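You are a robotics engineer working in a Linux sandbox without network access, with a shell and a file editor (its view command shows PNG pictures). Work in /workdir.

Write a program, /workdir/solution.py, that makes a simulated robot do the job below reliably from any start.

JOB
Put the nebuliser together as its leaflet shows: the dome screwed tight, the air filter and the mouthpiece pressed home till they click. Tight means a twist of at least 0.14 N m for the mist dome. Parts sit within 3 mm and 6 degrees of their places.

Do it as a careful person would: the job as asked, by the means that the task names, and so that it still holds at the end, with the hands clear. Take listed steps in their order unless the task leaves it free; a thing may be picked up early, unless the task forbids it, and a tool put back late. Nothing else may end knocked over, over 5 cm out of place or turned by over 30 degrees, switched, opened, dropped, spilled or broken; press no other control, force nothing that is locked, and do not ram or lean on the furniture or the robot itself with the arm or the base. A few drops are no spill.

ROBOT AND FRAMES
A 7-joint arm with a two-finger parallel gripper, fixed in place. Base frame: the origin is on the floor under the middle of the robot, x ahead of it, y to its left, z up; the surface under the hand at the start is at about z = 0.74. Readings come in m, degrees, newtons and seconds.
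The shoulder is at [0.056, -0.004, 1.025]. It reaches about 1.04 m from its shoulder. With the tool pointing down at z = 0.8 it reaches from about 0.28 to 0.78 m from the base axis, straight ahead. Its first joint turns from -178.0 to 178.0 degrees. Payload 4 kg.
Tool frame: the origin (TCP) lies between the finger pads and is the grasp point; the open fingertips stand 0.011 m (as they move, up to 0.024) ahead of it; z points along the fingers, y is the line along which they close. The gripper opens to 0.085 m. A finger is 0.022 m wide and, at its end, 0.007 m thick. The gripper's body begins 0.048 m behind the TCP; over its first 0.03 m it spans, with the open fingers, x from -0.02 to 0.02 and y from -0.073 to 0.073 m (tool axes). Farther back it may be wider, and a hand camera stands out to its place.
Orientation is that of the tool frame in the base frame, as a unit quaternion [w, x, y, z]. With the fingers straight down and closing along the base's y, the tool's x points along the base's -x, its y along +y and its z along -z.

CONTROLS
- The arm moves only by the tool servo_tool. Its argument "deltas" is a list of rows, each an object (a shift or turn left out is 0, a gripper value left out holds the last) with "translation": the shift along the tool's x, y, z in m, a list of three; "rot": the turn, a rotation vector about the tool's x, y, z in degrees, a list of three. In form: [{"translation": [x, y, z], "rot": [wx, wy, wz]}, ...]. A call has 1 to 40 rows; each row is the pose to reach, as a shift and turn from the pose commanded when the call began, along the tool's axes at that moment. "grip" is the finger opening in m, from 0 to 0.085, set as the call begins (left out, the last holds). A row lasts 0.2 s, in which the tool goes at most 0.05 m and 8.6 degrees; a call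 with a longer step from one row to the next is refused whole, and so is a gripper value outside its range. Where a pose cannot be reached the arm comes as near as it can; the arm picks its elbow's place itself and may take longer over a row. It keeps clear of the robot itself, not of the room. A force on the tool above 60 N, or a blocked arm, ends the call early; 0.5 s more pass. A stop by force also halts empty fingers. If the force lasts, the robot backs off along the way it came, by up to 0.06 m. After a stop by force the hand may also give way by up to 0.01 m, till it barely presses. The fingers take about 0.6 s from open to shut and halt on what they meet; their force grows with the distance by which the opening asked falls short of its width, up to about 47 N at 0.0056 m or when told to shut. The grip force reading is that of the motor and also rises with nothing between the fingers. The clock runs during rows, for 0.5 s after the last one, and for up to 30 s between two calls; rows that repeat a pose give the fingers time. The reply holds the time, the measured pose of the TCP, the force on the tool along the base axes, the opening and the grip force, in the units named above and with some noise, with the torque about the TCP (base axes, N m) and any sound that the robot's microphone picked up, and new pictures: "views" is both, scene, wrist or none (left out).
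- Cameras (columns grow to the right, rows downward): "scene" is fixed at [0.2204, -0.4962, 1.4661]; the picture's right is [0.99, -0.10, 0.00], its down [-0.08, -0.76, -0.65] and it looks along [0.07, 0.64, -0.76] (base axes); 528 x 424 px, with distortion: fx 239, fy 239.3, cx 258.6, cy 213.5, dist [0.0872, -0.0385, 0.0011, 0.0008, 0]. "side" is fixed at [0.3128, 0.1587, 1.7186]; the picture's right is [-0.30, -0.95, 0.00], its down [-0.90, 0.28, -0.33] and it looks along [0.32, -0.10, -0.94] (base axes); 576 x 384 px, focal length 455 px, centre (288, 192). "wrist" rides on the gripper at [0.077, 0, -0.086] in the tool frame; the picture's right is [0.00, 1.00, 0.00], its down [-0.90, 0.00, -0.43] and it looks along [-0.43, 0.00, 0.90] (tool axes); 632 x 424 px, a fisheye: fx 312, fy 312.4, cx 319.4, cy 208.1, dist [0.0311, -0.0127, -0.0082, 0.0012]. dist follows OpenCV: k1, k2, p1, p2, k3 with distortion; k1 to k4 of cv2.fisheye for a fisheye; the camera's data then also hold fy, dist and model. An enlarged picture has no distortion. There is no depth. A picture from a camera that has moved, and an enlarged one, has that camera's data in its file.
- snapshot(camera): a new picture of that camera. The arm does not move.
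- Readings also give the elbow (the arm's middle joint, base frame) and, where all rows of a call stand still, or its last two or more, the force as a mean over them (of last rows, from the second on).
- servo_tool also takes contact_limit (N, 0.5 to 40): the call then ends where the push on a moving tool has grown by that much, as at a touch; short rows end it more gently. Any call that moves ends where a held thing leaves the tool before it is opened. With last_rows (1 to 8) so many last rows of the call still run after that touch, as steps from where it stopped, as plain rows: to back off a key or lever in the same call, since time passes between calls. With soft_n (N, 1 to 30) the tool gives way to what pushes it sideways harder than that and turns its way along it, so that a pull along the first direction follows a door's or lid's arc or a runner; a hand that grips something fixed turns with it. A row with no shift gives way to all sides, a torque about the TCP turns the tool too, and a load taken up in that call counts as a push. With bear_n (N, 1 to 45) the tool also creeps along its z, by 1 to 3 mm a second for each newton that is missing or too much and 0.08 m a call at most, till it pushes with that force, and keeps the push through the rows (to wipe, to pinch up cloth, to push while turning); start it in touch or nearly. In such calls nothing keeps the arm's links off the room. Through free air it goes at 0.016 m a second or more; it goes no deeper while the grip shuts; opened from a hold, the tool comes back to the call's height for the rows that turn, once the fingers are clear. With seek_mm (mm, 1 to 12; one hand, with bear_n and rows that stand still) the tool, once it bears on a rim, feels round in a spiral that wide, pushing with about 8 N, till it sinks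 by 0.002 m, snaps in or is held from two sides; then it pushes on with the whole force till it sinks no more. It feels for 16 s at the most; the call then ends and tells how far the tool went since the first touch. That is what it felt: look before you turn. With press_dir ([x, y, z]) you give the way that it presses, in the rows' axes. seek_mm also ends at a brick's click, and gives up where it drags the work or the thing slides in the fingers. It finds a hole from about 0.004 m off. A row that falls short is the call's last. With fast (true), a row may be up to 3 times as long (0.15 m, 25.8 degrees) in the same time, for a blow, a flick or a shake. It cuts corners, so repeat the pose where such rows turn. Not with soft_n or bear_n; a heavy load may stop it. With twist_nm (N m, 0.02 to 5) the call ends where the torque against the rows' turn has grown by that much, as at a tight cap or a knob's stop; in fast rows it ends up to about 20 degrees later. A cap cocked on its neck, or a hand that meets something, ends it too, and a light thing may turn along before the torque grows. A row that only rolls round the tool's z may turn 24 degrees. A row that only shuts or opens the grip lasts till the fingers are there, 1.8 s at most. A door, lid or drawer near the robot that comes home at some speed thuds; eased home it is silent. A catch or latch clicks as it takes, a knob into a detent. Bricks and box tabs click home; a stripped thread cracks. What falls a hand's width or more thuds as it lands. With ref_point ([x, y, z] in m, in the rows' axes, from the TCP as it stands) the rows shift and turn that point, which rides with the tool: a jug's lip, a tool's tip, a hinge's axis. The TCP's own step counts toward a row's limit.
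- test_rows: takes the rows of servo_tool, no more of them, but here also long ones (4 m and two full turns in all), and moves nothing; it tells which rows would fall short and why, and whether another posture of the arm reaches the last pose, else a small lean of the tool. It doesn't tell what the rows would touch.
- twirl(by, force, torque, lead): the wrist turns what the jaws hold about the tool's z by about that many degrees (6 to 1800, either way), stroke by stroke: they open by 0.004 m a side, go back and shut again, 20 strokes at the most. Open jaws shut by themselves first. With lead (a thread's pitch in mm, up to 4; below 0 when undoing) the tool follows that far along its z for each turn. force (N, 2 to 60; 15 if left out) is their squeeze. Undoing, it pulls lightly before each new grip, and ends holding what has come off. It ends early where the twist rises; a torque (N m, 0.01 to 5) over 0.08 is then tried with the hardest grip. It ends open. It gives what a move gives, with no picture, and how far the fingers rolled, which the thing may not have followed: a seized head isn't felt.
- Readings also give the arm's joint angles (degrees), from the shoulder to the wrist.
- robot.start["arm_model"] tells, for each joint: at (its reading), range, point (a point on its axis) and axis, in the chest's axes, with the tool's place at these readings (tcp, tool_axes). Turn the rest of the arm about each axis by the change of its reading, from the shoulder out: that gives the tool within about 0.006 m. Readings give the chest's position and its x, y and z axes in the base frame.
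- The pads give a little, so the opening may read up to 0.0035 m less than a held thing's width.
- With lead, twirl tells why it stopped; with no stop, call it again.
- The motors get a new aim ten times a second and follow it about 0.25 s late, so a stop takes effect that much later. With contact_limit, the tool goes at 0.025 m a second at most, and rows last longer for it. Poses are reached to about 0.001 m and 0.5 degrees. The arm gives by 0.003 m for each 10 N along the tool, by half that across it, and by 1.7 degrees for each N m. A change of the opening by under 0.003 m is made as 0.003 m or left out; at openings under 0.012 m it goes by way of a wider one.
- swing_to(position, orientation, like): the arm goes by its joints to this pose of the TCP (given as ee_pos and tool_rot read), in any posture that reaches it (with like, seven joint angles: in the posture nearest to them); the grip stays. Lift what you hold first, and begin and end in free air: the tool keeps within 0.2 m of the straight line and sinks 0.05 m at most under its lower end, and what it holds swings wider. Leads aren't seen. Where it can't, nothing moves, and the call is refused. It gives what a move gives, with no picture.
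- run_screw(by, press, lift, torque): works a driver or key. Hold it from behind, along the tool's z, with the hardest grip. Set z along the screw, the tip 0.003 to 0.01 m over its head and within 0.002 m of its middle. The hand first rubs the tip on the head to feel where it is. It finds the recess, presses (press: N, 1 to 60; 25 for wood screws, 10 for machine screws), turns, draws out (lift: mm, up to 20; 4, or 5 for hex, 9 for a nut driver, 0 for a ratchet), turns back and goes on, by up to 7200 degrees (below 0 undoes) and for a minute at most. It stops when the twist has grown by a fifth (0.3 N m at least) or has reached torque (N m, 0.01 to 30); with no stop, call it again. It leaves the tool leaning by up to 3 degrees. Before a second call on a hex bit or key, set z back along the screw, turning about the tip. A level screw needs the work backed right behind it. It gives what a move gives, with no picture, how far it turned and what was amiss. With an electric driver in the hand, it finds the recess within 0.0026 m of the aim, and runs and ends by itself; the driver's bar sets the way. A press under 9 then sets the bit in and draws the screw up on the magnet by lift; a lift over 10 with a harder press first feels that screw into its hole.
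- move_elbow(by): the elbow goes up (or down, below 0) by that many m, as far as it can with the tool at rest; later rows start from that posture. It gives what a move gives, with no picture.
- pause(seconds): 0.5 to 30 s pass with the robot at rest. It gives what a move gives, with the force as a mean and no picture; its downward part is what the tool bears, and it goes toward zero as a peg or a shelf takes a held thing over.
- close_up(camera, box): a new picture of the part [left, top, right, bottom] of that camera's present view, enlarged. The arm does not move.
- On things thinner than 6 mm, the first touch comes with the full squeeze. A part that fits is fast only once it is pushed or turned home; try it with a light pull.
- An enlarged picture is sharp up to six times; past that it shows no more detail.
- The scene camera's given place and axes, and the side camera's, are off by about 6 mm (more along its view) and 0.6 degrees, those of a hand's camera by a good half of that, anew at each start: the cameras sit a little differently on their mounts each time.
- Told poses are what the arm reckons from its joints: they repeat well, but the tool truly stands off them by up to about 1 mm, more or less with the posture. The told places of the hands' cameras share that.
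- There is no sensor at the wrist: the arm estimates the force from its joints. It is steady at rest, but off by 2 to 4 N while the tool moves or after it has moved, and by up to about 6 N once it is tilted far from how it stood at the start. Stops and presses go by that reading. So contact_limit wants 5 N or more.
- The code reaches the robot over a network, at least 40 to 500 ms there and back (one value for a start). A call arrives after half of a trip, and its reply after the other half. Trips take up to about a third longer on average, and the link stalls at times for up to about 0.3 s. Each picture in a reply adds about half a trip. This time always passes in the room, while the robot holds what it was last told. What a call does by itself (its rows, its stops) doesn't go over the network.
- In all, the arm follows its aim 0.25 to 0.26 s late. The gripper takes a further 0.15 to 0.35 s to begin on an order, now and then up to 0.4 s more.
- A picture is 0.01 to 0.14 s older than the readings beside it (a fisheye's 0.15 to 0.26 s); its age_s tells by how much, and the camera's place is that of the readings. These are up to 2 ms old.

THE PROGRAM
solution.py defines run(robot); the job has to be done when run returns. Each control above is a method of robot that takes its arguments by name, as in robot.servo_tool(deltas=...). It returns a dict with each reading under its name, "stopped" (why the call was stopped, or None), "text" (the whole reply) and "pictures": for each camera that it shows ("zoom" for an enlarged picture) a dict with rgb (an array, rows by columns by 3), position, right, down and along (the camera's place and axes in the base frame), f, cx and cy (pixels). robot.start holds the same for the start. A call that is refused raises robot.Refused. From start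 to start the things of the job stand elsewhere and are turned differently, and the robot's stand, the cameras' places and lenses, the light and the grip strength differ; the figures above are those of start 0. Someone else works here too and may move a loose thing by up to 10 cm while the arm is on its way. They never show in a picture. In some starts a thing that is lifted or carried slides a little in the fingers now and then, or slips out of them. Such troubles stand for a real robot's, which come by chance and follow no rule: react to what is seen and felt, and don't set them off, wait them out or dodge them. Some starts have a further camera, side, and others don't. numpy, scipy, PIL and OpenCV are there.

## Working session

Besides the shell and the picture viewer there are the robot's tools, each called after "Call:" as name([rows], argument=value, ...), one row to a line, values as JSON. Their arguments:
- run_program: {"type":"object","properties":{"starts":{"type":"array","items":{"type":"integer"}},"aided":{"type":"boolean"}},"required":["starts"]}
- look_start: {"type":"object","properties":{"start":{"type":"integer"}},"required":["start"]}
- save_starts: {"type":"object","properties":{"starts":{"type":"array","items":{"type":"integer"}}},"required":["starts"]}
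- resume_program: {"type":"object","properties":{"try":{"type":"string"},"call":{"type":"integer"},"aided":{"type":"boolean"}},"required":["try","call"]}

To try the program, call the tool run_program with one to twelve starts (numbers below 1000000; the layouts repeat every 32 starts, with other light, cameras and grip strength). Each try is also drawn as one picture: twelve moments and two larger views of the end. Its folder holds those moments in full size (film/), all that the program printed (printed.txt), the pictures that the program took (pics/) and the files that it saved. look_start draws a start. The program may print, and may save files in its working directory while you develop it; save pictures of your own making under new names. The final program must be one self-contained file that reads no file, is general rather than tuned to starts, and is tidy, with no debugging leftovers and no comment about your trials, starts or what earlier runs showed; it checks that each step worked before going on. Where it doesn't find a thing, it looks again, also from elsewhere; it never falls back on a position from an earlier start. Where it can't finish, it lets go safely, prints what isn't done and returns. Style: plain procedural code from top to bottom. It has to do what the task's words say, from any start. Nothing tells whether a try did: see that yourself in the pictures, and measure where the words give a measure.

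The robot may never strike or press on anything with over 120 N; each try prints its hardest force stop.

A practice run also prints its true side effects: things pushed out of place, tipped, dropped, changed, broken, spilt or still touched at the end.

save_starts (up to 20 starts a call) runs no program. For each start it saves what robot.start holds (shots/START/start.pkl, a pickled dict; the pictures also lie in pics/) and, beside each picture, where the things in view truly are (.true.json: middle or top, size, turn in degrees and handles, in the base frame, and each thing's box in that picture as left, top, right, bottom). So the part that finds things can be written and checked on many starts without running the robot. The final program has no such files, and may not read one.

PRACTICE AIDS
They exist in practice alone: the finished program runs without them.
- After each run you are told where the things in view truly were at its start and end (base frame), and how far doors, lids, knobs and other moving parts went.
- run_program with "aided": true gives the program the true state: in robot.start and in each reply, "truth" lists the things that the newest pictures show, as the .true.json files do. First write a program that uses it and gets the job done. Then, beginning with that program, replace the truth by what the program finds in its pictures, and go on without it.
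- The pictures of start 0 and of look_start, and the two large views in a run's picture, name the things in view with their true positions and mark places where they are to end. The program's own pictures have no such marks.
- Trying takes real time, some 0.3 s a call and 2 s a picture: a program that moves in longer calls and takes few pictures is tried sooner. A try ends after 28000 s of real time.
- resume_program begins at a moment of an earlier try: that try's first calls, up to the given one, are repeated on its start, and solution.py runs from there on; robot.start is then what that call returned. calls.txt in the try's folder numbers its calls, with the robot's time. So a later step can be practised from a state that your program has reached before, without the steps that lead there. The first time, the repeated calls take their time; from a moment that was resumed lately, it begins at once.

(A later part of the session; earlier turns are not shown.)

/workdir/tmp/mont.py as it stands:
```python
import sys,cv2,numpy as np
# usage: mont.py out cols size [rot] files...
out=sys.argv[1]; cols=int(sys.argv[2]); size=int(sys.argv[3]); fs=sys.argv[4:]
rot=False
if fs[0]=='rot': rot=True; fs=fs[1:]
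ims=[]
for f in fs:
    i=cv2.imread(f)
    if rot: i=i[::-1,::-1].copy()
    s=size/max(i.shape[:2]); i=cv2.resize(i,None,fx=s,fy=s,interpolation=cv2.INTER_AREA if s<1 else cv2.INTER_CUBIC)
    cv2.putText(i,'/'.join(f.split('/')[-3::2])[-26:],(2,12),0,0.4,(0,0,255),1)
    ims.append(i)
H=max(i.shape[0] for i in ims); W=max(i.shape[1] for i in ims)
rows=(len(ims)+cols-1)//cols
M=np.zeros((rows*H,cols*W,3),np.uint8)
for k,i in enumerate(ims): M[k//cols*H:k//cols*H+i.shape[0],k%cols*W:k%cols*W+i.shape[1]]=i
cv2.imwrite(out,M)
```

Call:
run_program(starts=[2])

```text
start 2: the program ran to its end; ended at 776 s after 375 calls; force stops 0; side effects: none; picture: runs/023_start2/film.png
truly, at the start (base frame, m): nebuliser middle [0.535, -0.097, 0.781], turned -87.0 degrees; medicine cup middle [0.651, 0.1, 0.76], turned -170.0 degrees; mist baffle middle [0.508, 0.222, 0.754], turned 4.0 degrees; air filter middle [0.658, 0.011, 0.754], turned -152.0 degrees; mist dome middle [0.639, -0.296, 0.769], turned 48.0 degrees; mouthpiece middle [0.464, -0.361, 0.752], turned -157.0 degrees; nebuliser leaflet middle [0.832, -0.025, 0.873], turned -93.0 degrees
truly, at the end (base frame, m): nebuliser middle [0.552, -0.044, 0.781], turned -92.0 degrees; medicine cup middle [0.559, -0.004, 0.816], turned -157.0 degrees; mist baffle middle [0.559, -0.004, 0.843], turned 17.0 degrees; air filter middle [0.576, -0.103, 0.81], turned 161.0 degrees; mist dome middle [0.559, -0.004, 0.852], turned -122.0 degrees; mouthpiece middle [0.552, -0.004, 0.907], turned -92.0 degrees; drying peg middle [0.485, -0.271, 0.752], turned -124.0 degrees
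 -15, 89, 9, 62, -9] stopped in row 6: the force on the tool changed by as much as was aske []
    > choose_end mouthpiece
    < choose_end (<[558.  -2. 876.] z[0.0, 0.0, 1.0] x[-0.04, -1.0, 0.0]>,0.0080,True) 0s
    > see_in_hand mouthpiece
    < see_in_hand <[  0.2 -13.3  55.9] z[0.0, 0.02, -1.0] x[-0.01, 1.0, 0.02]> 1s
    hand agree 0.72 pic 45 moved [ 0.  -0.  -0.1] [0.  0.  0.2]
    ! 344 servo_tool [0.5453, -0.0028, 0.9442] F [0.5, -0.2, 1.4] w 0.0228 q [-10, 29, -15, 88, 8, 62, -8] stopped in row 10: the force on the tool changed by as much as was ask []
    ! 345 servo_tool [0.5452, -0.0026, 0.9438] F [0.7, -1.3, 2.9] w 0.0228 q [-10, 29, -15, 88, 8, 62, -9] stopped in row 6: the force on the tool changed by as much as was aske []
    > choose_end mouthpiece
    < choose_end (<[558.  -2. 876.] z[0.0, 0.0, 1.0] x[-0.04, -1.0, 0.0]>,0.0080,True) 0s
    > see_in_hand mouthpiece
    < see_in_hand <[  0.2 -13.   56.2] z[0.0, 0.02, -1.0] x[-0.01, 1.0, 0.02]> 1s
    hand agree 0.70 pic 46 moved [-0.2 -0.   0.3] [0.  0.2 0.1]
    ! 352 servo_tool [0.5454, -0.0031, 0.9443] F [0.2, -0.3, 2.1] w 0.0228 q [-10, 29, -15, 88, 8, 62, -8] stopped in row 10: the force on the tool changed by as much as was ask []
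    ! 353 servo_tool [0.5457, -0.0026, 0.9442] F [0.9, -0.7, 3.1] w 0.0228 q [-10, 29, -14, 88, 8, 63, -8] stopped in row 6: the force on the tool changed by as much as was aske []
    > press_home mouthpiece
      ! 354 pause [0.5457, -0.0027, 0.9442] F [0.9, -0.7, 3.3] w 0.0228 q [-10, 29, -14, 88, 8, 63, -8] None []
      ! 358 servo_tool [0.5454, -0.0022, 0.9377] F [-3.1, -0.7, 12.4] w 0.0228 q [-9, 30, -14, 89, 9, 62, -9] None []
      ! 359 servo_tool [0.5454, -0.0022, 0.9372] F [-4.3, -0.7, 16.3] w 0.0228 q [-9, 30, -14, 89, 9, 61, -9] None []
      ! 360 servo_tool [0.5453, -0.0024, 0.9365] F [-5.9, -1.0, 21.8] w 0.0228 q [-9, 30, -14, 89, 9, 61, -9] None []
      ! 361 servo_tool [0.5449, -0.0025, 0.9321] F [-4.4, -2.0, 20.4] w 0.0228 q [-9, 30, -14, 90, 9, 60, -9] None ['heard: snap']
    < press_home True 0s
  < deliver True 4s
  > inspect mouthpiece
    search 0.27
  < inspect True 5s
  seen mouthpiece 0.84 pic 48 <[557.3  -2.8 876.2] z[0.01, -0.0, 1.0] x[-0.05, -1.0, -0.0]> mid [548.9  -2.5 908.4]
  > off_seat mouthpiece
  < off_seat (0.0008,0.0004,1.1923) 0s
< fit_part True 26s
> swing_home
  ! 375 swing_to [0.4295, -0.0, 1.08] F [1.9, -0.6, 0.9] w 0.0408 q [-2, -6, -2, 109, -1, 57, 1] None []
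< swing_home None 0s
The nebuliser is assembled.
```

```bash
cd /workdir; grep -v "^ *> " runs/023_start2/printed.txt | cut -c1-200 | sed -n '55,200p'
```

```text
    < see_in_hand <[ 0.6 -0.1 53.6] z[0.01, -0.0, -1.0] x[1.0, -0.0, 0.01]> 1s
    hand agree 0.88 pic 15 moved [-0.9 -0.2  1.4] [ 0.  -0.6 -0. ]
    ! 116 servo_tool [0.5588, -0.0021, 0.8485] F [1.1, -0.9, 3.5] w 0.0404 q [4, 37, 8, 93, -7, 50, 25] None []
  < deliver False 1s
    search 0.08
  < inspect True 2s
  seen medicine cup 0.96 pic 17 <[558.3  -1.5 796.3] z[0.01, -0.0, 1.0] x[0.95, 0.32, -0.01]> mid [558.5  -1.6 816.3]
  < off_seat (0.0011,0.0003,0.5275) 0s
< fit_part True 7s
    search 0.92
  < inspect True 2s
  seen mist baffle 0.92 pic 19 <[506.8 223.3 740. ] z[0.0, 0.0, 1.0] x[1.0, 0.0, -0.0]> mid [506.8 223.3 754.1]
  < off_seat (0.2315,-0.0890,0.0002) 0s
  < choose_move (<[ 0.   0.  35.2] z[0.0, 0.0, -1.0] x[1.0, 0.0, 0.0]>,0.0128,0.0080) 1s
      reach_for agree 0.96 pic 20 <[507.3 224.  740.1] z[0.0, 0.0, 1.0] x[1.0, 0.0, -0.0]>
      ! 143 servo_tool [0.5074, 0.2238, 0.7753] F [0.6, -0.3, 0.8] w 0.0293 q [37, 45, 17, 95, -18, 42, -12] None []
    < reach_for True 0s
    ! 146 servo_tool [0.5074, 0.2234, 0.7911] F [1.5, -0.3, -1.1] w 0.0127 q [37, 44, 17, 95, -17, 44, -12] None []
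  < pick_up held 0s
    < choose_end (<[557.9  -2.6 829. ] z[0.0, 0.0, 1.0] x[0.95, 0.31, 0.0]>,0.0080,True) 0s
    < see_in_hand <[ 0.5 -0.  35.5] z[-0.01, -0.0, -1.0] x[1.0, -0.0, -0.01]> 1s
    hand agree 0.81 pic 21 moved [-0.2 -0.1  0.3] [ 0.2  0.8 -0. ]
    ! 153 servo_tool [0.5587, -0.0017, 0.8645] F [0.1, 0.5, 4.0] w 0.0127 q [9, 37, 14, 91, -10, 54, 27] None []
  < deliver False 1s
    search 0.05
  < inspect True 2s
  seen mist baffle 0.91 pic 23 <[558.1  -1.6 829.4] z[-0.02, -0.01, 1.0] x[0.95, 0.32, 0.02]> mid [557.9  -1.8 843.5]
  < off_seat (0.0006,0.0004,1.1226) 0s
< fit_part True 6s
    search 0.74
  < inspect True 2s
  seen mist dome 0.74 pic 25 <[ 611.6 -323.8  769.2] z[0.67, 0.74, -0.01] x[0.0, 0.01, 1.0]> mid [ 639.  -293.3  768.9]
  < off_seat (0.3020,-0.0831,90.4248) 0s
  < choose_move (<[ 8.2 -2.2 21.7] z[-0.79, 0.21, -0.57] x[-0.55, 0.15, 0.82]>,0.0586,0.0080) 1s
      reach_for agree 0.76 pic 26 <[ 611.3 -324.2  769.2] z[0.67, 0.74, -0.01] x[0.01, 0.01, 1.0]>
      ! 182 servo_tool [0.6264, -0.301, 0.7833] F [-0.5, -2.1, 0.8] w 0.0751 q [-2, 67, 23, 57, 18, 66, 48] None []
      ! 183 servo_tool [0.6241, -0.3073, 0.7773] F [0.2, -1.5, -0.3] w 0.0751 q [-2, 68, 23, 57, 18, 65, 48] None []
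    < reach_for True 0s
    ! 186 servo_tool [0.6243, -0.3073, 0.7929] F [-0.7, -2.0, -3.0] w 0.058 q [-2, 66, 23, 57, 18, 66, 48] None []
  < pick_up held 0s
    < choose_end (<[620. 210. 740.] z[0.0, -0.0, 1.0] x[0.5, -0.87, -0.0]>,0.0080,False) 0s
    < see_in_hand <[10.4 -3.  23.1] z[-0.75, 0.2, -0.63] x[-0.6, 0.16, 0.78]> 2s
    hand agree 0.71 pic 27 moved [0.  0.1 1.4] [-0.1  3.8 -0.1]
    ! 193 servo_tool [0.6223, 0.1991, 0.767] F [1.9, 2.7, 0.0] w 0.058 q [-16, 73, -29, 62, -23, 66, 120] stopped in row 12: the force on the tool changed by as much as was ask []
    ! 194 servo_tool [0.6234, 0.199, 0.7649] F [2.0, 2.8, 2.1] w 0.058 q [-15, 74, -29, 62, -23, 66, 120] stopped in row 6: the force on the tool changed by as much as was aske []
  < deliver False 2s
    ! 201 move_elbow [0.5087, 0.2461, 0.8769] F [0.9, -1.9, 0.4] w 0.0751 q [74, 40, 31, 110, 49, 34, -74] None []
    search 0.88
  < inspect True 3s
  seen mist dome 0.88 pic 29 <[620.  207.  740.2] z[0.0, -0.0, 1.0] x[1.0, -0.0, -0.0]> mid [620.  207.  781.2]
  < off_seat (0.2184,-0.0708,0.0002) 0s
  < choose_move (<[ 0.   0.  39.2] z[0.0, 0.0, -1.0] x[1.0, 0.0, 0.0]>,0.0586,0.0080) 2s
      reach_for agree 0.66 pic 30 <[618.7 208.1 740.1] z[0.0, -0.0, 1.0] x[1.0, -0.0, -0.0]>
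      ! 216 servo_tool [0.6186, 0.2088, 0.7912] F [2.0, -0.7, 0.8] w 0.0751 q [12, 55, -18, 70, 17, 58, -32] None []
      ! 217 servo_tool [0.6188, 0.2084, 0.7789] F [1.3, -0.2, 1.5] w 0.0751 q [12, 56, -18, 71, 17, 56, -32] None []
    < reach_for True 0s
    ! 220 servo_tool [0.6187, 0.208, 0.7945] F [0.7, -0.6, -2.3] w 0.0576 q [12, 54, -18, 70, 17, 58, -32] None []
  < pick_up held 0s
    < choose_end (<[557.8  -2.4 811. ] z[0.0, 0.0, 1.0] x[0.55, -0.84, 0.0]>,0.0080,True) 0s
    < see_in_hand <[-0.8 -0.1 37.8] z[-0.0, 0.0, -1.0] x[1.0, 0.0, -0.0]> 1s
    hand agree 0.75 pic 31 moved [ 0.8 -0.1 -1.4] [-0.2  0.   0. ]
    ! 227 servo_tool [0.5581, -0.0018, 0.8556] F [1.2, -1.4, -0.1] w 0.0576 q [-5, 37, -7, 92, 5, 51, -61] stopped in row 16: the force on the tool changed by as much as was ask []
  < deliver False 2s
    search 0.12
  < inspect True 2s
  seen mist dome 0.85 pic 33 <[558.6  -3.4 817.4] z[-0.0, -0.0, 1.0] x[0.55, -0.84, -0.0]> mid [558.5  -3.4 858.4]
  < off_seat (0.0001,0.0064,0.1753) 0s
    < off_seat (0.0001,0.0064,0.1753) 0s
      reach_for agree 0.72 pic 34 <[558.4  -2.2 817.8] z[0.0, -0.0, 1.0] x[0.05, -1.0, -0.0]>
      ! 247 servo_tool [0.5583, -0.0024, 0.8688] F [1.6, -1.0, 2.1] w 0.0703 q [-5, 36, -7, 91, 5, 54, -31] None []
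      ! 248 servo_tool [0.5583, -0.0021, 0.8577] F [0.9, 0.0, 0.7] w 0.0703 q [-5, 37, -7, 91, 5, 52, -31] None []
    < reach_for True 0s
    ! 249 twirl [0.5587, -0.0021, 0.8525] F [0.5, -0.9, -0.8] w 0.0725 q [22, 41, 37, 92, -28, 56, -117] the twist at the wrist rose to the torque asked for []
twist 0.0 -141.4626359726863
twist 0.04 -142.18757892455736
twist 0.02 -143.2744579125375
twist 0.09 -144.36173236743716
twist 0.01 -145.4488498235254
twist 0.09 -146.5353664427096
twist 0.39 -146.75439081174278
twist 0.6 -147.58855127237567
twist 0.52 -148.42244240383488
twist 0.63 -149.98113258466088
twist 0.68 -150.56374141690932
twist 0.61 -151.62057990159292
twist 0.59 -152.59315129149718
twist 0.62 -153.64906554860892
  < screw_dome True 0s
    search 0.87
  < inspect True 3s
  seen mist dome 0.87 pic 36 <[559.4  -3.4 810.7] z[0.0, 0.0, 1.0] x[1.0, 0.0, -0.0]> mid [559.4  -3.4 851.7]
  < off_seat (0.0004,-0.0003,0.0002) 0s
< fit_part True 18s
    search 0.88
  < inspect True 6s
  seen mouthpiece 0.88 pic 38 <[ 439.8 -341.2  755.9] z[0.93, -0.37, -0.09] x[-0.11, -0.03, -0.99]> mid [ 466.2 -361.3  753.6]
  < off_seat (0.3677,-0.1544,111.3281) 0s
  < choose_move (<[-17.6   0.   22.6] z[0.91, 0.0, -0.42] x[0.42, 0.0, 0.91]>,0.0258,0.0080) 1s
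      reach_for agree 0.91 pic 39 <[ 440.  -341.9  755.4] z[0.93, -0.37, -0.08] x[-0.1, -0.04, -0.99]>
      ! 296 servo_tool [0.4633, -0.3492, 0.7711] F [1.0, 0.0, 0.8] w 0.042 q [-31, 69, 11, 48, 1, 92, 15] None []
    < reach_for True 0s
    ! 299 servo_tool [0.4634, -0.3494, 0.7873] F [1.1, 1.8, -1.5] w 0.0256 q [-31, 67, 11, 48, 1, 93, 15] None []
  < pick_up held 0s
    < choose_end (<[557.7 134.5 740. ] z[0.0, -0.0, 1.0] x[0.5, -0.87, -0.0]>,0.0080,False) 0s
    ! 303 move_elbow [0.5491, 0.1497, 0.7852] F [-0.1, -0.8, 1.5] w 0.0256 q [61, 67, 21, 88, 47, 62, -144] None []
    < see_in_hand <[-18.4   0.3  22.6] z[0.91, -0.01, -0.41] x[0.41, 0.01, 0.91]> 1s
    hand agree 0.88 pic 40 moved [0.1 0.4 1. ] [ 0.8 -0.5  0.8]
    ! 307 servo_tool [0.5491, 0.1506, 0.7622] F [-1.9, -2.0, 5.1] w 0.0256 q [61, 71, 21, 86, 46, 63, -144] None []
  < deliver False 1s
    search 0.83
  < inspect True 7s
  seen mouthpiece 0.83 pic 42 <[559.3 135.  740.1] z[0.0, -0.0, 1.0] x[0.5, -0.87, -0.0]> mid [551.6 130.6 772.1]
  < off_seat (0.1339,-0.1359,32.1532) 0s
  < choose_move (<[  0.  -13.5  55.8] z[-0.0, 0.03, -1.0] x[0.0, 1.0, 0.03]>,0.0246,0.0080) 1s
      reach_for agree 0.91 pic 43 <[558.8 134.7 740.1] z[0.0, -0.0, 1.0] x[0.51, -0.86, -0.0]>
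      ! 327 servo_tool [0.547, 0.1274, 0.7961] F [0.4, -0.5, 0.9] w 0.0424 q [1, 44, -21, 95, 21, 42, 0] None []
    < reach_for True 0s
    ! 330 servo_tool [0.5476, 0.1278, 0.8118] F [1.2, -0.6, 0.8] w 0.0228 q [1, 43, -22, 94, 20, 44, 0] None []
  < pick_up held 0s
    < choose_end (<[559.1  -3.6 876. ] z[0.0, 0.0, 1.0] x[-0.04, -1.0, 0.0]>,0.0080,True) 0s
    < see_in_hand <[  0.2 -13.2  56. ] z[0.0, 0.02, -1.0] x[-0.0, 1.0, 0.02]> 1s
    hand agree 0.72 pic 44 moved [ 0.  -0.2  0.2] [0.1 0.7 0.2]
    ! 336 servo_tool [0.5457, -0.0031, 0.9444] F [0.0, -1.2, 1.5] w 0.0228 q [-10, 30, -15, 88, 8, 63, -9] stopped in row 9: the force on the tool changed by as much as was aske []
    ! 337 servo_tool [0.5449, -0.0028, 0.9441] F [0.0, -1.1, 1.4] w 0.0228 q [-10, 29, -15, 89, 9, 62, -9] stopped in row 6: the force on the tool changed by as much as was aske []
    < choose_end (<[558.  -2. 876.] z[0.0, 0.0, 1.0] x[-0.04, -1.0, 0.0]>,0.0080,True) 0s
    < see_in_hand <[  0.2 -13.3  55.9] z[0.0, 0.02, -1.0] x[-0.01, 1.0, 0.02]> 1s
    hand agree 0.72 pic 45 moved [ 0.  -0.  -0.1] [0.  0.  0.2]
    ! 344 servo_tool [0.5453, -0.0028, 0.9442] F [0.5, -0.2, 1.4] w 0.0228 q [-10, 29, -15, 88, 8, 62, -8] stopped in row 10: the force on the tool changed by as much as was ask []
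    ! 345 servo_tool [0.5452, -0.0026, 0.9438] F [0.7, -1.3, 2.9] w 0.0228 q [-10, 29, -15, 88, 8, 62, -9] stopped in row 6: the force on the tool changed by as much as was aske []
    < choose_end (<[558.  -2. 876.] z[0.0, 0.0, 1.0] x[-0.04, -1.0, 0.0]>,0.0080,True) 0s
    < see_in_hand <[  0.2 -13.   56.2] z[0.0, 0.02, -1.0] x[-0.01, 1.0, 0.02]> 1s
    hand agree 0.70 pic 46 moved [-0.2 -0.   0.3] [0.  0.2 0.1]
    ! 352 servo_tool [0.5454, -0.0031, 0.9443] F [0.2, -0.3, 2.1] w 0.0228 q [-10, 29, -15, 88, 8, 62, -8] stopped in row 10: the force on the tool changed by as much as was ask []
    ! 353 servo_tool [0.5457, -0.0026, 0.9442] F [0.9, -0.7, 3.1] w 0.0228 q [-10, 29, -14, 88, 8, 63, -8] stopped in row 6: the force on the tool changed by as much as was aske []
      ! 354 pause [0.5457, -0.0027, 0.9442] F [0.9, -0.7, 3.3] w 0.0228 q [-10, 29, -14, 88, 8, 63, -8] None []
      ! 358 servo_tool [0.5454, -0.0022, 0.9377] F [-3.1, -0.7, 12.4] w 0.0228 q [-9, 30, -14, 89, 9, 62, -9] None []
      ! 359 servo_tool [0.5454, -0.0022, 0.9372] F [-4.3, -0.7, 16.3] w 0.0228 q [-9, 30, -14, 89, 9, 61, -9] None []
      ! 360 servo_tool [0.5453, -0.0024, 0.9365] F [-5.9, -1.0, 21.8] w 0.0228 q [-9, 30, -14, 89, 9, 61, -9] None []
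      ! 361 servo_tool [0.5449, -0.0025, 0.9321] F [-4.4, -2.0, 20.4] w 0.0228 q [-9, 30, -14, 90, 9, 60, -9] None ['heard: snap']
    < press_home True 0s
  < deliver True 4s
    search 0.27
  < inspect True 5s
  seen mouthpiece 0.84 pic 48 <[557.3  -2.8 876.2] z[0.01, -0.0, 1.0] x[-0.05, -1.0, -0.0]> mid [548.9  -2.5 908.4]
  < off_seat (0.0008,0.0004,1.1923) 0s
< fit_part True 26s
```

View /workdir/runs/023_start2/film.png

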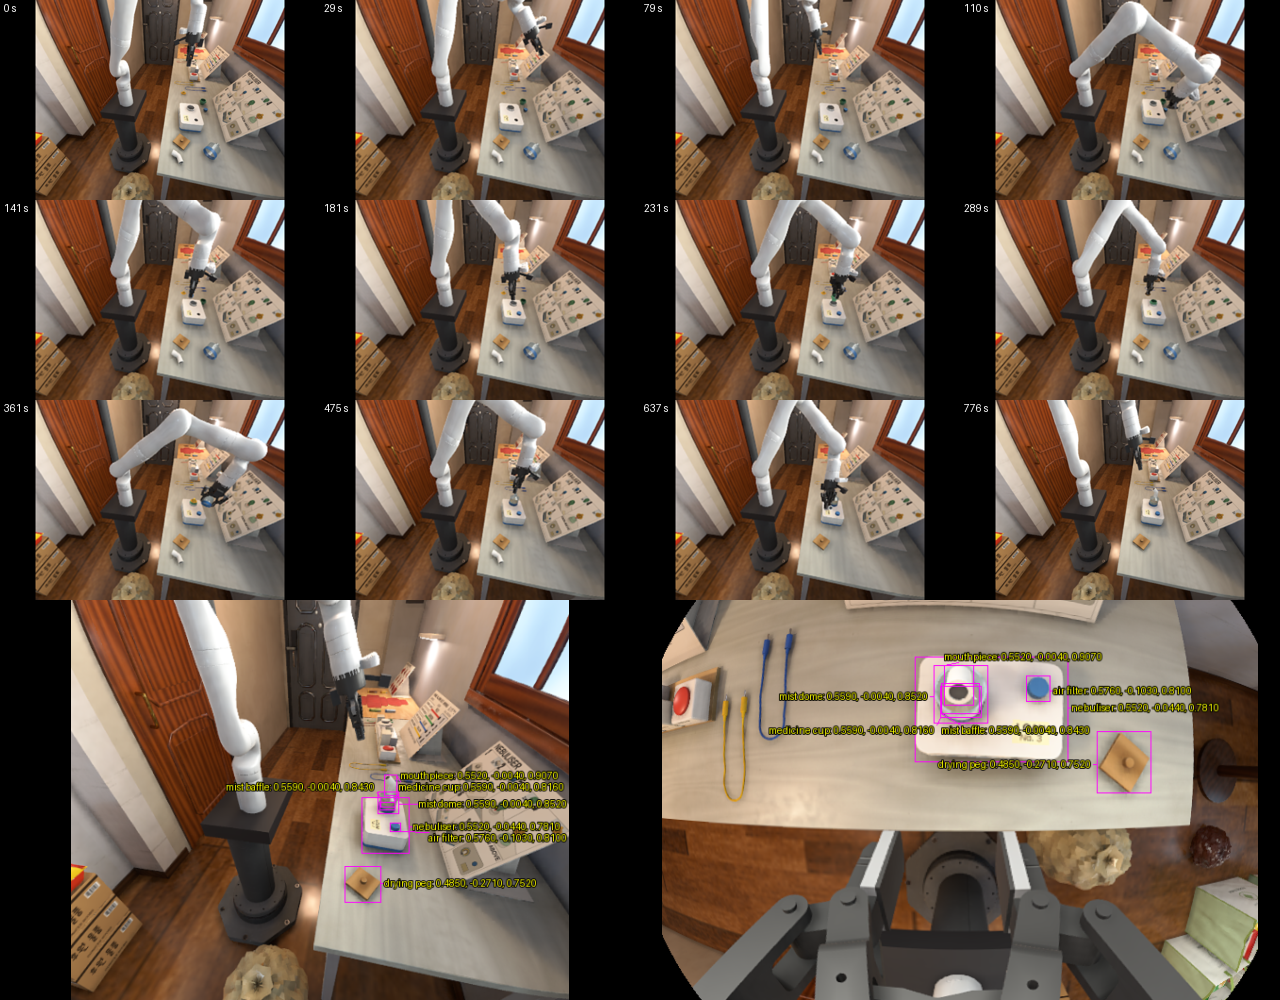

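```bash
cd /workdir; grep -v "^ *> " runs/023_start2/printed.txt | cut -c1-200 | sed -n '1,55p'; R=runs/023_start2; python tmp/mont.py tmp/m.png 4 400 $R/d00[1-9]*.jpg $R/d01[0-2]*.jpg
```

```text
    ! 2 swing_to [0.4302, -0.0001, 1.0803] F [0.2, -1.0, 0.6] w 0.0852 q [-1, -6, -1, 109, -1, 57, 1] None []
  < swing_home None 0s
  ! 3 servo_tool [0.4296, 0.0004, 1.0796] F [1.2, 0.2, 2.1] w 0.0852 q [-1, -22, -1, 145, -2, -1, 2] None ['out of reach, approached as far as the arm can: row 7 (row 7: joint 4 at its end (1 is at th
< get_ready None 4s
    ! 14 swing_to [0.4295, 0.0002, 1.0801] F [2.0, 0.2, 0.3] w 0.0852 q [-2, -6, -2, 109, 0, 57, 0] None []
  < swing_home None 0s
< find_all None 37s
  search 0.92
< inspect True 3s
seen nebuliser 0.92 pic 2 <[535.1 -94.7 740.3] z[0.0, -0.0, 1.0] x[0.05, -1.0, -0.0]> mid [535.1 -94.7 781.3]
    search 0.85
  < inspect True 2s
  seen air filter 0.85 pic 4 <[657.5  13.9 740. ] z[0.0, -0.0, 1.0] x[1.0, -0.0, -0.0]> mid [657.5  13.9 754. ]
  < off_seat (0.1897,-0.0562,0.0002) 0s
  < choose_move (<[ 0.   0.  40.2] z[0.0, 0.0, -1.0] x[1.0, 0.0, 0.0]>,0.0272,0.0080) 1s
      reach_for agree 0.89 pic 5 <[657.3  13.2 740. ] z[0.0, -0.0, 1.0] x[1.0, -0.0, -0.0]>
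      ! 51 servo_tool [0.6567, 0.0127, 0.7802] F [0.5, -0.1, 0.8] w 0.0428 q [8, 54, 14, 72, -14, 55, 8] None []
    < reach_for True 0s
    ! 54 servo_tool [0.6569, 0.0126, 0.7959] F [0.2, -1.2, -1.0] w 0.0264 q [8, 53, 14, 71, -14, 57, 8] None []
  < pick_up held 0s
    < choose_end (<[ 564.1 -151.3  796.3] z[0.0, -0.0, 1.0] x[0.74, -0.67, -0.0]>,0.0080,True) 0s
    < see_in_hand <[-0.3 -0.1 41.4] z[0.02, -0.0, -1.0] x[1.0, 0.0, 0.02]> 1s
    hand agree 0.76 pic 6 moved [-0.1 -0.1  1.3] [ 0.  -0.9  0. ]
      search 0.90
    < inspect True 2s
    seen nebuliser 0.90 pic 8 <[555.3 -43.2 739.4] z[0.0, -0.0, 1.0] x[0.05, -1.0, -0.0]> mid [555.3 -43.2 780.4]
    < choose_end (<[584.4 -99.7 795.4] z[0.0, -0.0, 1.0] x[0.74, -0.67, -0.0]>,0.0080,True) 0s
    < see_in_hand <[-0.5 -0.2 41.5] z[0.03, -0.0, -1.0] x[1.0, 0.0, 0.03]> 1s
    hand agree 0.82 pic 9 moved [-0.1 -0.1  0.1] [ 0.1 -0.7  0. ]
    ! 72 servo_tool [0.584, -0.0979, 0.838] F [-0.2, -1.5, 1.4] w 0.0264 q [4, 43, 24, 87, -20, 53, -16] stopped in row 17: the force on the tool changed by as much as was ask []
      ! 73 pause [0.584, -0.0979, 0.838] F [-0.4, -1.5, 1.2] w 0.0264 q [4, 43, 24, 87, -20, 53, -16] None []
      ! 75 servo_tool [0.5843, -0.0982, 0.8376] F [-3.1, -1.1, 11.4] w 0.0264 q [4, 43, 24, 87, -20, 53, -16] None []
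      ! 76 servo_tool [0.5844, -0.0983, 0.8375] F [-4.9, -0.6, 16.7] w 0.0264 q [4, 43, 24, 87, -20, 53, -16] None []
      ! 77 servo_tool [0.5847, -0.0981, 0.8372] F [-6.4, -1.0, 21.7] w 0.0264 q [4, 43, 24, 87, -20, 53, -16] None []
      ! 78 servo_tool [0.5849, -0.0982, 0.8371] F [-8.1, -0.8, 26.9] w 0.0264 q [4, 43, 24, 87, -20, 53, -16] None []
      ! 79 servo_tool [0.5843, -0.0979, 0.8366] F [-9.4, -0.3, 28.6] w 0.0264 q [4, 43, 24, 87, -20, 52, -16] None ['heard: snap']
    < press_home True 0s
  < deliver True 4s
    search 0.11
  < inspect True 1s
  seen air filter 0.84 pic 11 <[585.4 -98.5 797. ] z[-0.02, 0.0, 1.0] x[0.74, -0.67, 0.02]> mid [585.1 -98.4 810.9]
  < off_seat (0.0005,0.0010,1.3975) 0s
< fit_part True 8s
    search 0.90
  < inspect True 3s
  seen medicine cup 0.90 pic 13 <[650.5 102.3 740. ] z[0.0, 0.0, 1.0] x[1.0, 0.0, -0.0]> mid [650.5 102.3 760. ]
  < off_seat (0.1391,-0.0560,0.0002) 0s
  < choose_move (<[ 0.   0.  52.2] z[0.0, 0.0, -1.0] x[1.0, 0.0, 0.0]>,0.0420,0.0080) 1s
      reach_for agree 0.99 pic 14 <[650.6 102.2 740. ] z[0.0, 0.0, 1.0] x[1.0, 0.0, -0.0]>
      ! 107 servo_tool [0.6505, 0.1021, 0.7924] F [0.7, -0.9, 0.9] w 0.058 q [16, 53, 12, 71, -11, 57, -3] None []
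    < reach_for True 0s
    ! 110 servo_tool [0.6503, 0.1021, 0.8078] F [0.5, -1.1, -1.4] w 0.0404 q [16, 52, 12, 70, -11, 59, -3] None []
  < pick_up held 0s
    < choose_end (<[558.   -1.7 796. ] z[0.0, 0.0, 1.0] x[0.95, 0.31, 0.0]>,0.0080,True) 0s
    < see_in_hand <[ 0.6 -0.1 53.6] z[0.01, -0.0, -1.0] x[1.0, -0.0, 0.01]> 1s
```

View /workdir/tmp/m.png

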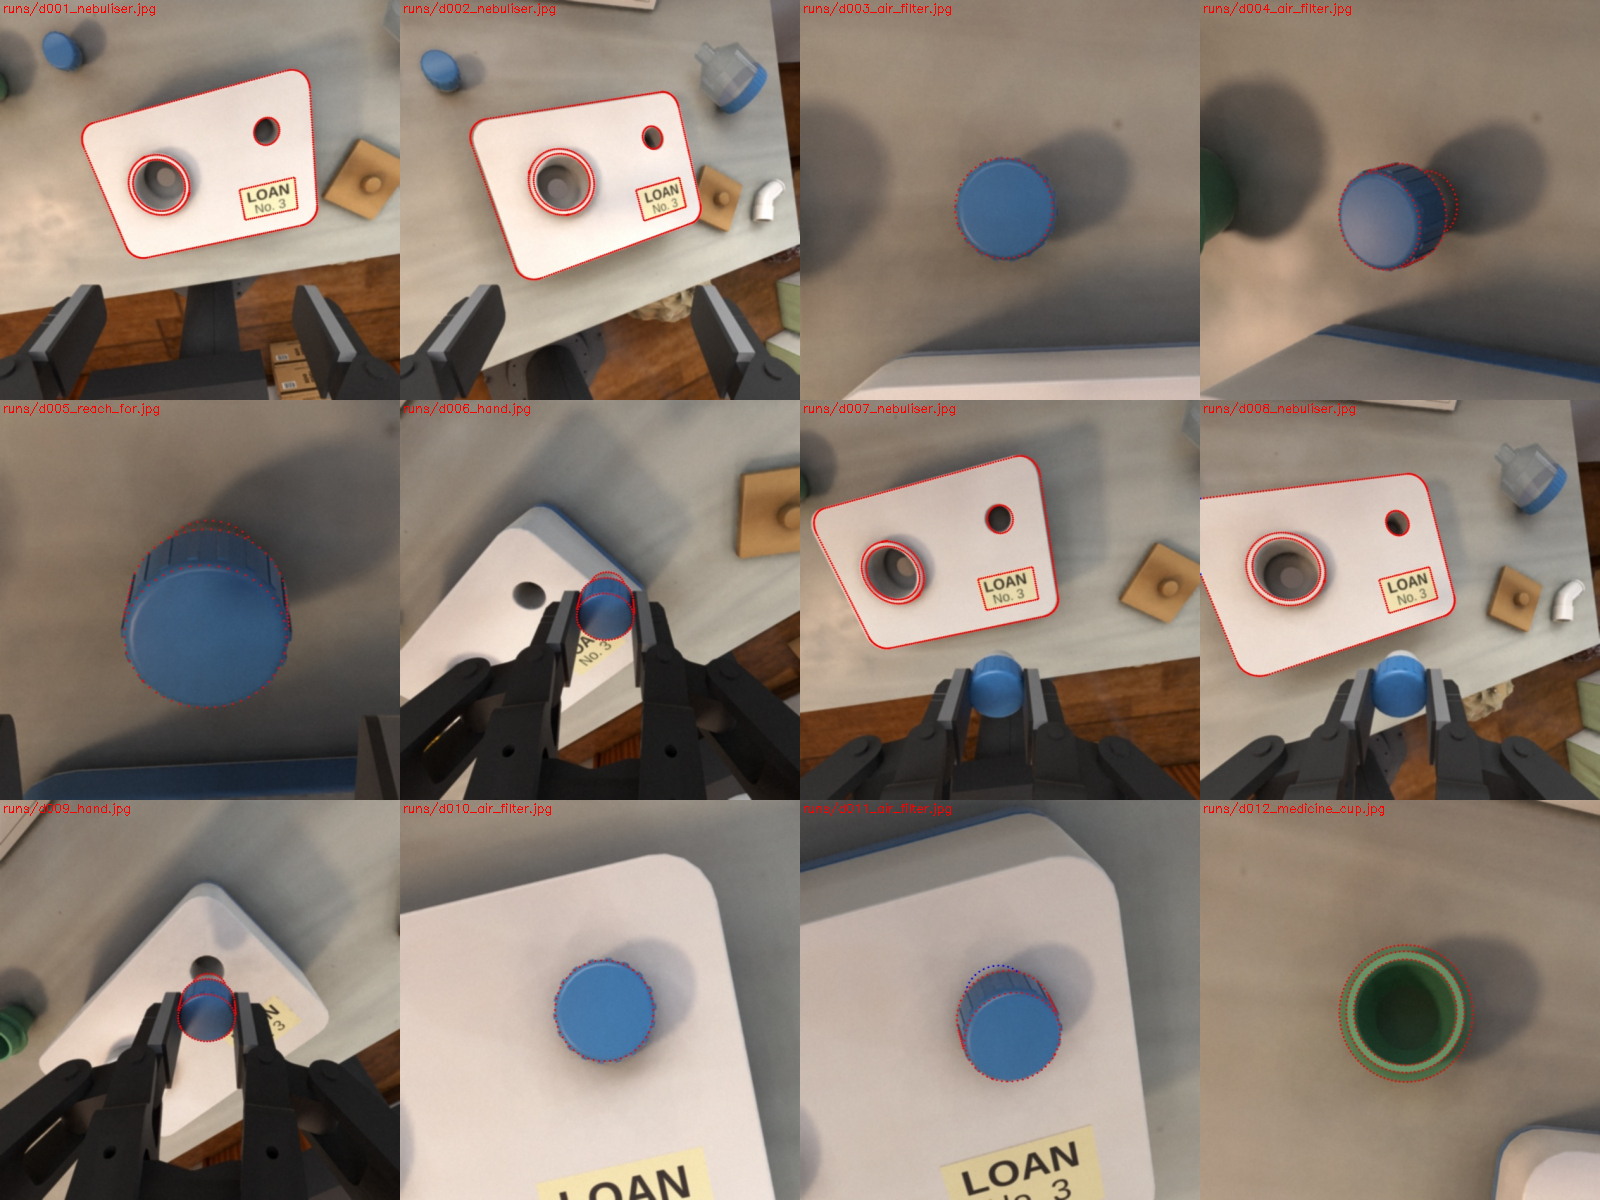

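```bash
cd /workdir; sed -n '246,270p' runs/023_start2/calls.txt | cut -c1-150; cp solution.py tmp/sol_dev.py; cat > solution.py <<'E'
import numpy as np
from scipy.spatial.transform import Rotation as R
def run(robot):
    def yaw(r): 
        m=R.from_quat(np.roll(r['tool_rot'],-1)).as_matrix(); return np.degrees(np.arctan2(m[1,0],m[0,0]))
    def grip(w):
        robot.servo_tool(deltas=[{}],grip=w); r=robot.servo_tool(deltas=[{},{}]); print('grip',r['width'],r['moment'],round(yaw(r),2))
    def steps(d,n,lim=None):
        out=[]
        for _ in range(n):
            r=robot.servo_tool(deltas=[{'rot':[0,0,d]}]*3); out.append(f"{yaw(r):.1f}:{r['moment'][2]:.2f}")
            if lim and r['moment'][2]>lim: break
        print(d,' '.join(out))
    grip(.05); steps(1,14,.45); grip(.072); grip(.05); steps(1,14,.45); grip(.072); grip(.05); steps(-1,16); steps(1,24,.45);grip(.072); grip(.05); steps(1,14,.45); grip(.072)
E
```

```text
246 476.3 s servo_tool
247 480.2 s servo_tool
248 483.1 s servo_tool
249 541.5 s twirl
250 543.3 s servo_tool
251 544.4 s servo_tool
252 545.7 s servo_tool
253 547.0 s servo_tool
254 548.3 s servo_tool
255 549.6 s servo_tool
256 550.9 s servo_tool
257 552.2 s servo_tool
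258 553.5 s servo_tool
259 554.8 s servo_tool
260 556.1 s servo_tool
261 557.5 s servo_tool
262 558.8 s servo_tool
263 560.1 s servo_tool
264 561.4 s servo_tool
265 562.7 s servo_tool
266 564.0 s servo_tool
267 565.1 s servo_tool
268 567.6 s servo_tool
269 567.9 s test_rows
270 571.2 s servo_tool
```

Call:
resume_program(try="023_start2", call=249)

```text
start 2: the program ran to its end; ended at 638 s after 73 calls; force stops 0; side effects: none; picture: runs/024_start2/film.png
truly, at the start (base frame, m): nebuliser middle [0.535, -0.097, 0.781], turned -87.0 degrees; medicine cup middle [0.651, 0.1, 0.76], turned -170.0 degrees; mist baffle middle [0.508, 0.222, 0.754], turned 4.0 degrees; air filter middle [0.658, 0.011, 0.754], turned -152.0 degrees; mist dome middle [0.639, -0.296, 0.769], turned 48.0 degrees; mouthpiece middle [0.464, -0.361, 0.752], turned -157.0 degrees; nebuliser leaflet middle [0.832, -0.025, 0.873], turned -93.0 degrees
truly, at the end (base frame, m): nebuliser middle [0.547, -0.043, 0.781], turned -99.0 degrees; medicine cup middle [0.559, -0.004, 0.816], turned -164.0 degrees; mist baffle middle [0.559, -0.004, 0.843], turned 10.0 degrees; air filter middle [0.564, -0.104, 0.81], turned 154.0 degrees; mist dome middle [0.559, -0.004, 0.852], turned -129.0 degrees; mouthpiece middle [0.464, -0.361, 0.752], turned -157.0 degrees; nebuliser leaflet middle [0.832, -0.025, 0.873], turned -93.0 degrees; drying peg middle [0.485, -0.271, 0.752], turned -124.0 degrees; blue lead middle [0.597, 0.324, 0.743]; blue plug middle [0.703, 0.299, 0.746], turned -90.0 degrees; blue plug middle [0.703, 0.351, 0.746], turned -90.0 degrees; yellow plug middle [0.598, 0.391, 0.746], turned -90.0 degrees; yellow lead middle [0.492, 0.417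, 0.743]
grip 0.0576 [-0.03, 0.24, -0.28] -140.85
1 -141.5:0.00 -142.2:0.04 -143.3:0.03 -144.4:0.09 -145.4:0.01 -146.5:0.09 -146.8:0.39 -147.6:0.60
grip 0.0725 [0.0, 0.39, -0.13] -148.57
grip 0.0571 [-0.03, 0.37, -0.15] -148.57
1 -148.7:0.44 -149.6:0.41 -150.6:0.40 -151.4:0.45 -152.9:0.32 -153.8:0.40 -154.9:0.31 -155.4:0.46
grip 0.072 [-0.13, 0.15, -0.22] -156.93
grip 0.0571 [-0.3, 0.27, -0.26] -157.04
-1 -156.6:-0.50 -155.5:-0.44 -154.6:-0.50 -153.5:-0.55 -152.3:-0.42 -151.4:-0.42 -150.3:-0.39 -149.1:-0.29 -148.1:-0.36 -147.5:-0.32 -146.3:-0.37 -145.2:-0.33 -144.5:-0.32 -143.2:-0.36 -142.2:-0.37 -141.2:-0.37
1 -141.5:-0.08 -142.1:-0.08 -143.3:-0.03 -144.4:-0.07 -145.4:-0.08 -146.1:-0.03 -147.2:-0.04 -148.2:-0.04 -149.1:-0.03 -150.3:0.03 -151.2:-0.01 -152.2:0.02 -153.2:-0.04 -154.3:-0.05 -155.3:-0.10 -156.5:-0.07 -157.2:0.01 -157.5:0.21 -158.4:0.36 -159.5:0.33 -160.5:0.42 -161.1:0.48
grip 0.072 [-0.05, 0.01, -0.36] -162.86
grip 0.0571 [-0.24, 0.02, -0.38] -162.86
1 -162.9:0.12 -163.6:0.42 -164.4:0.49
grip 0.072 [-0.13, 0.15, -0.17] -165.86
```

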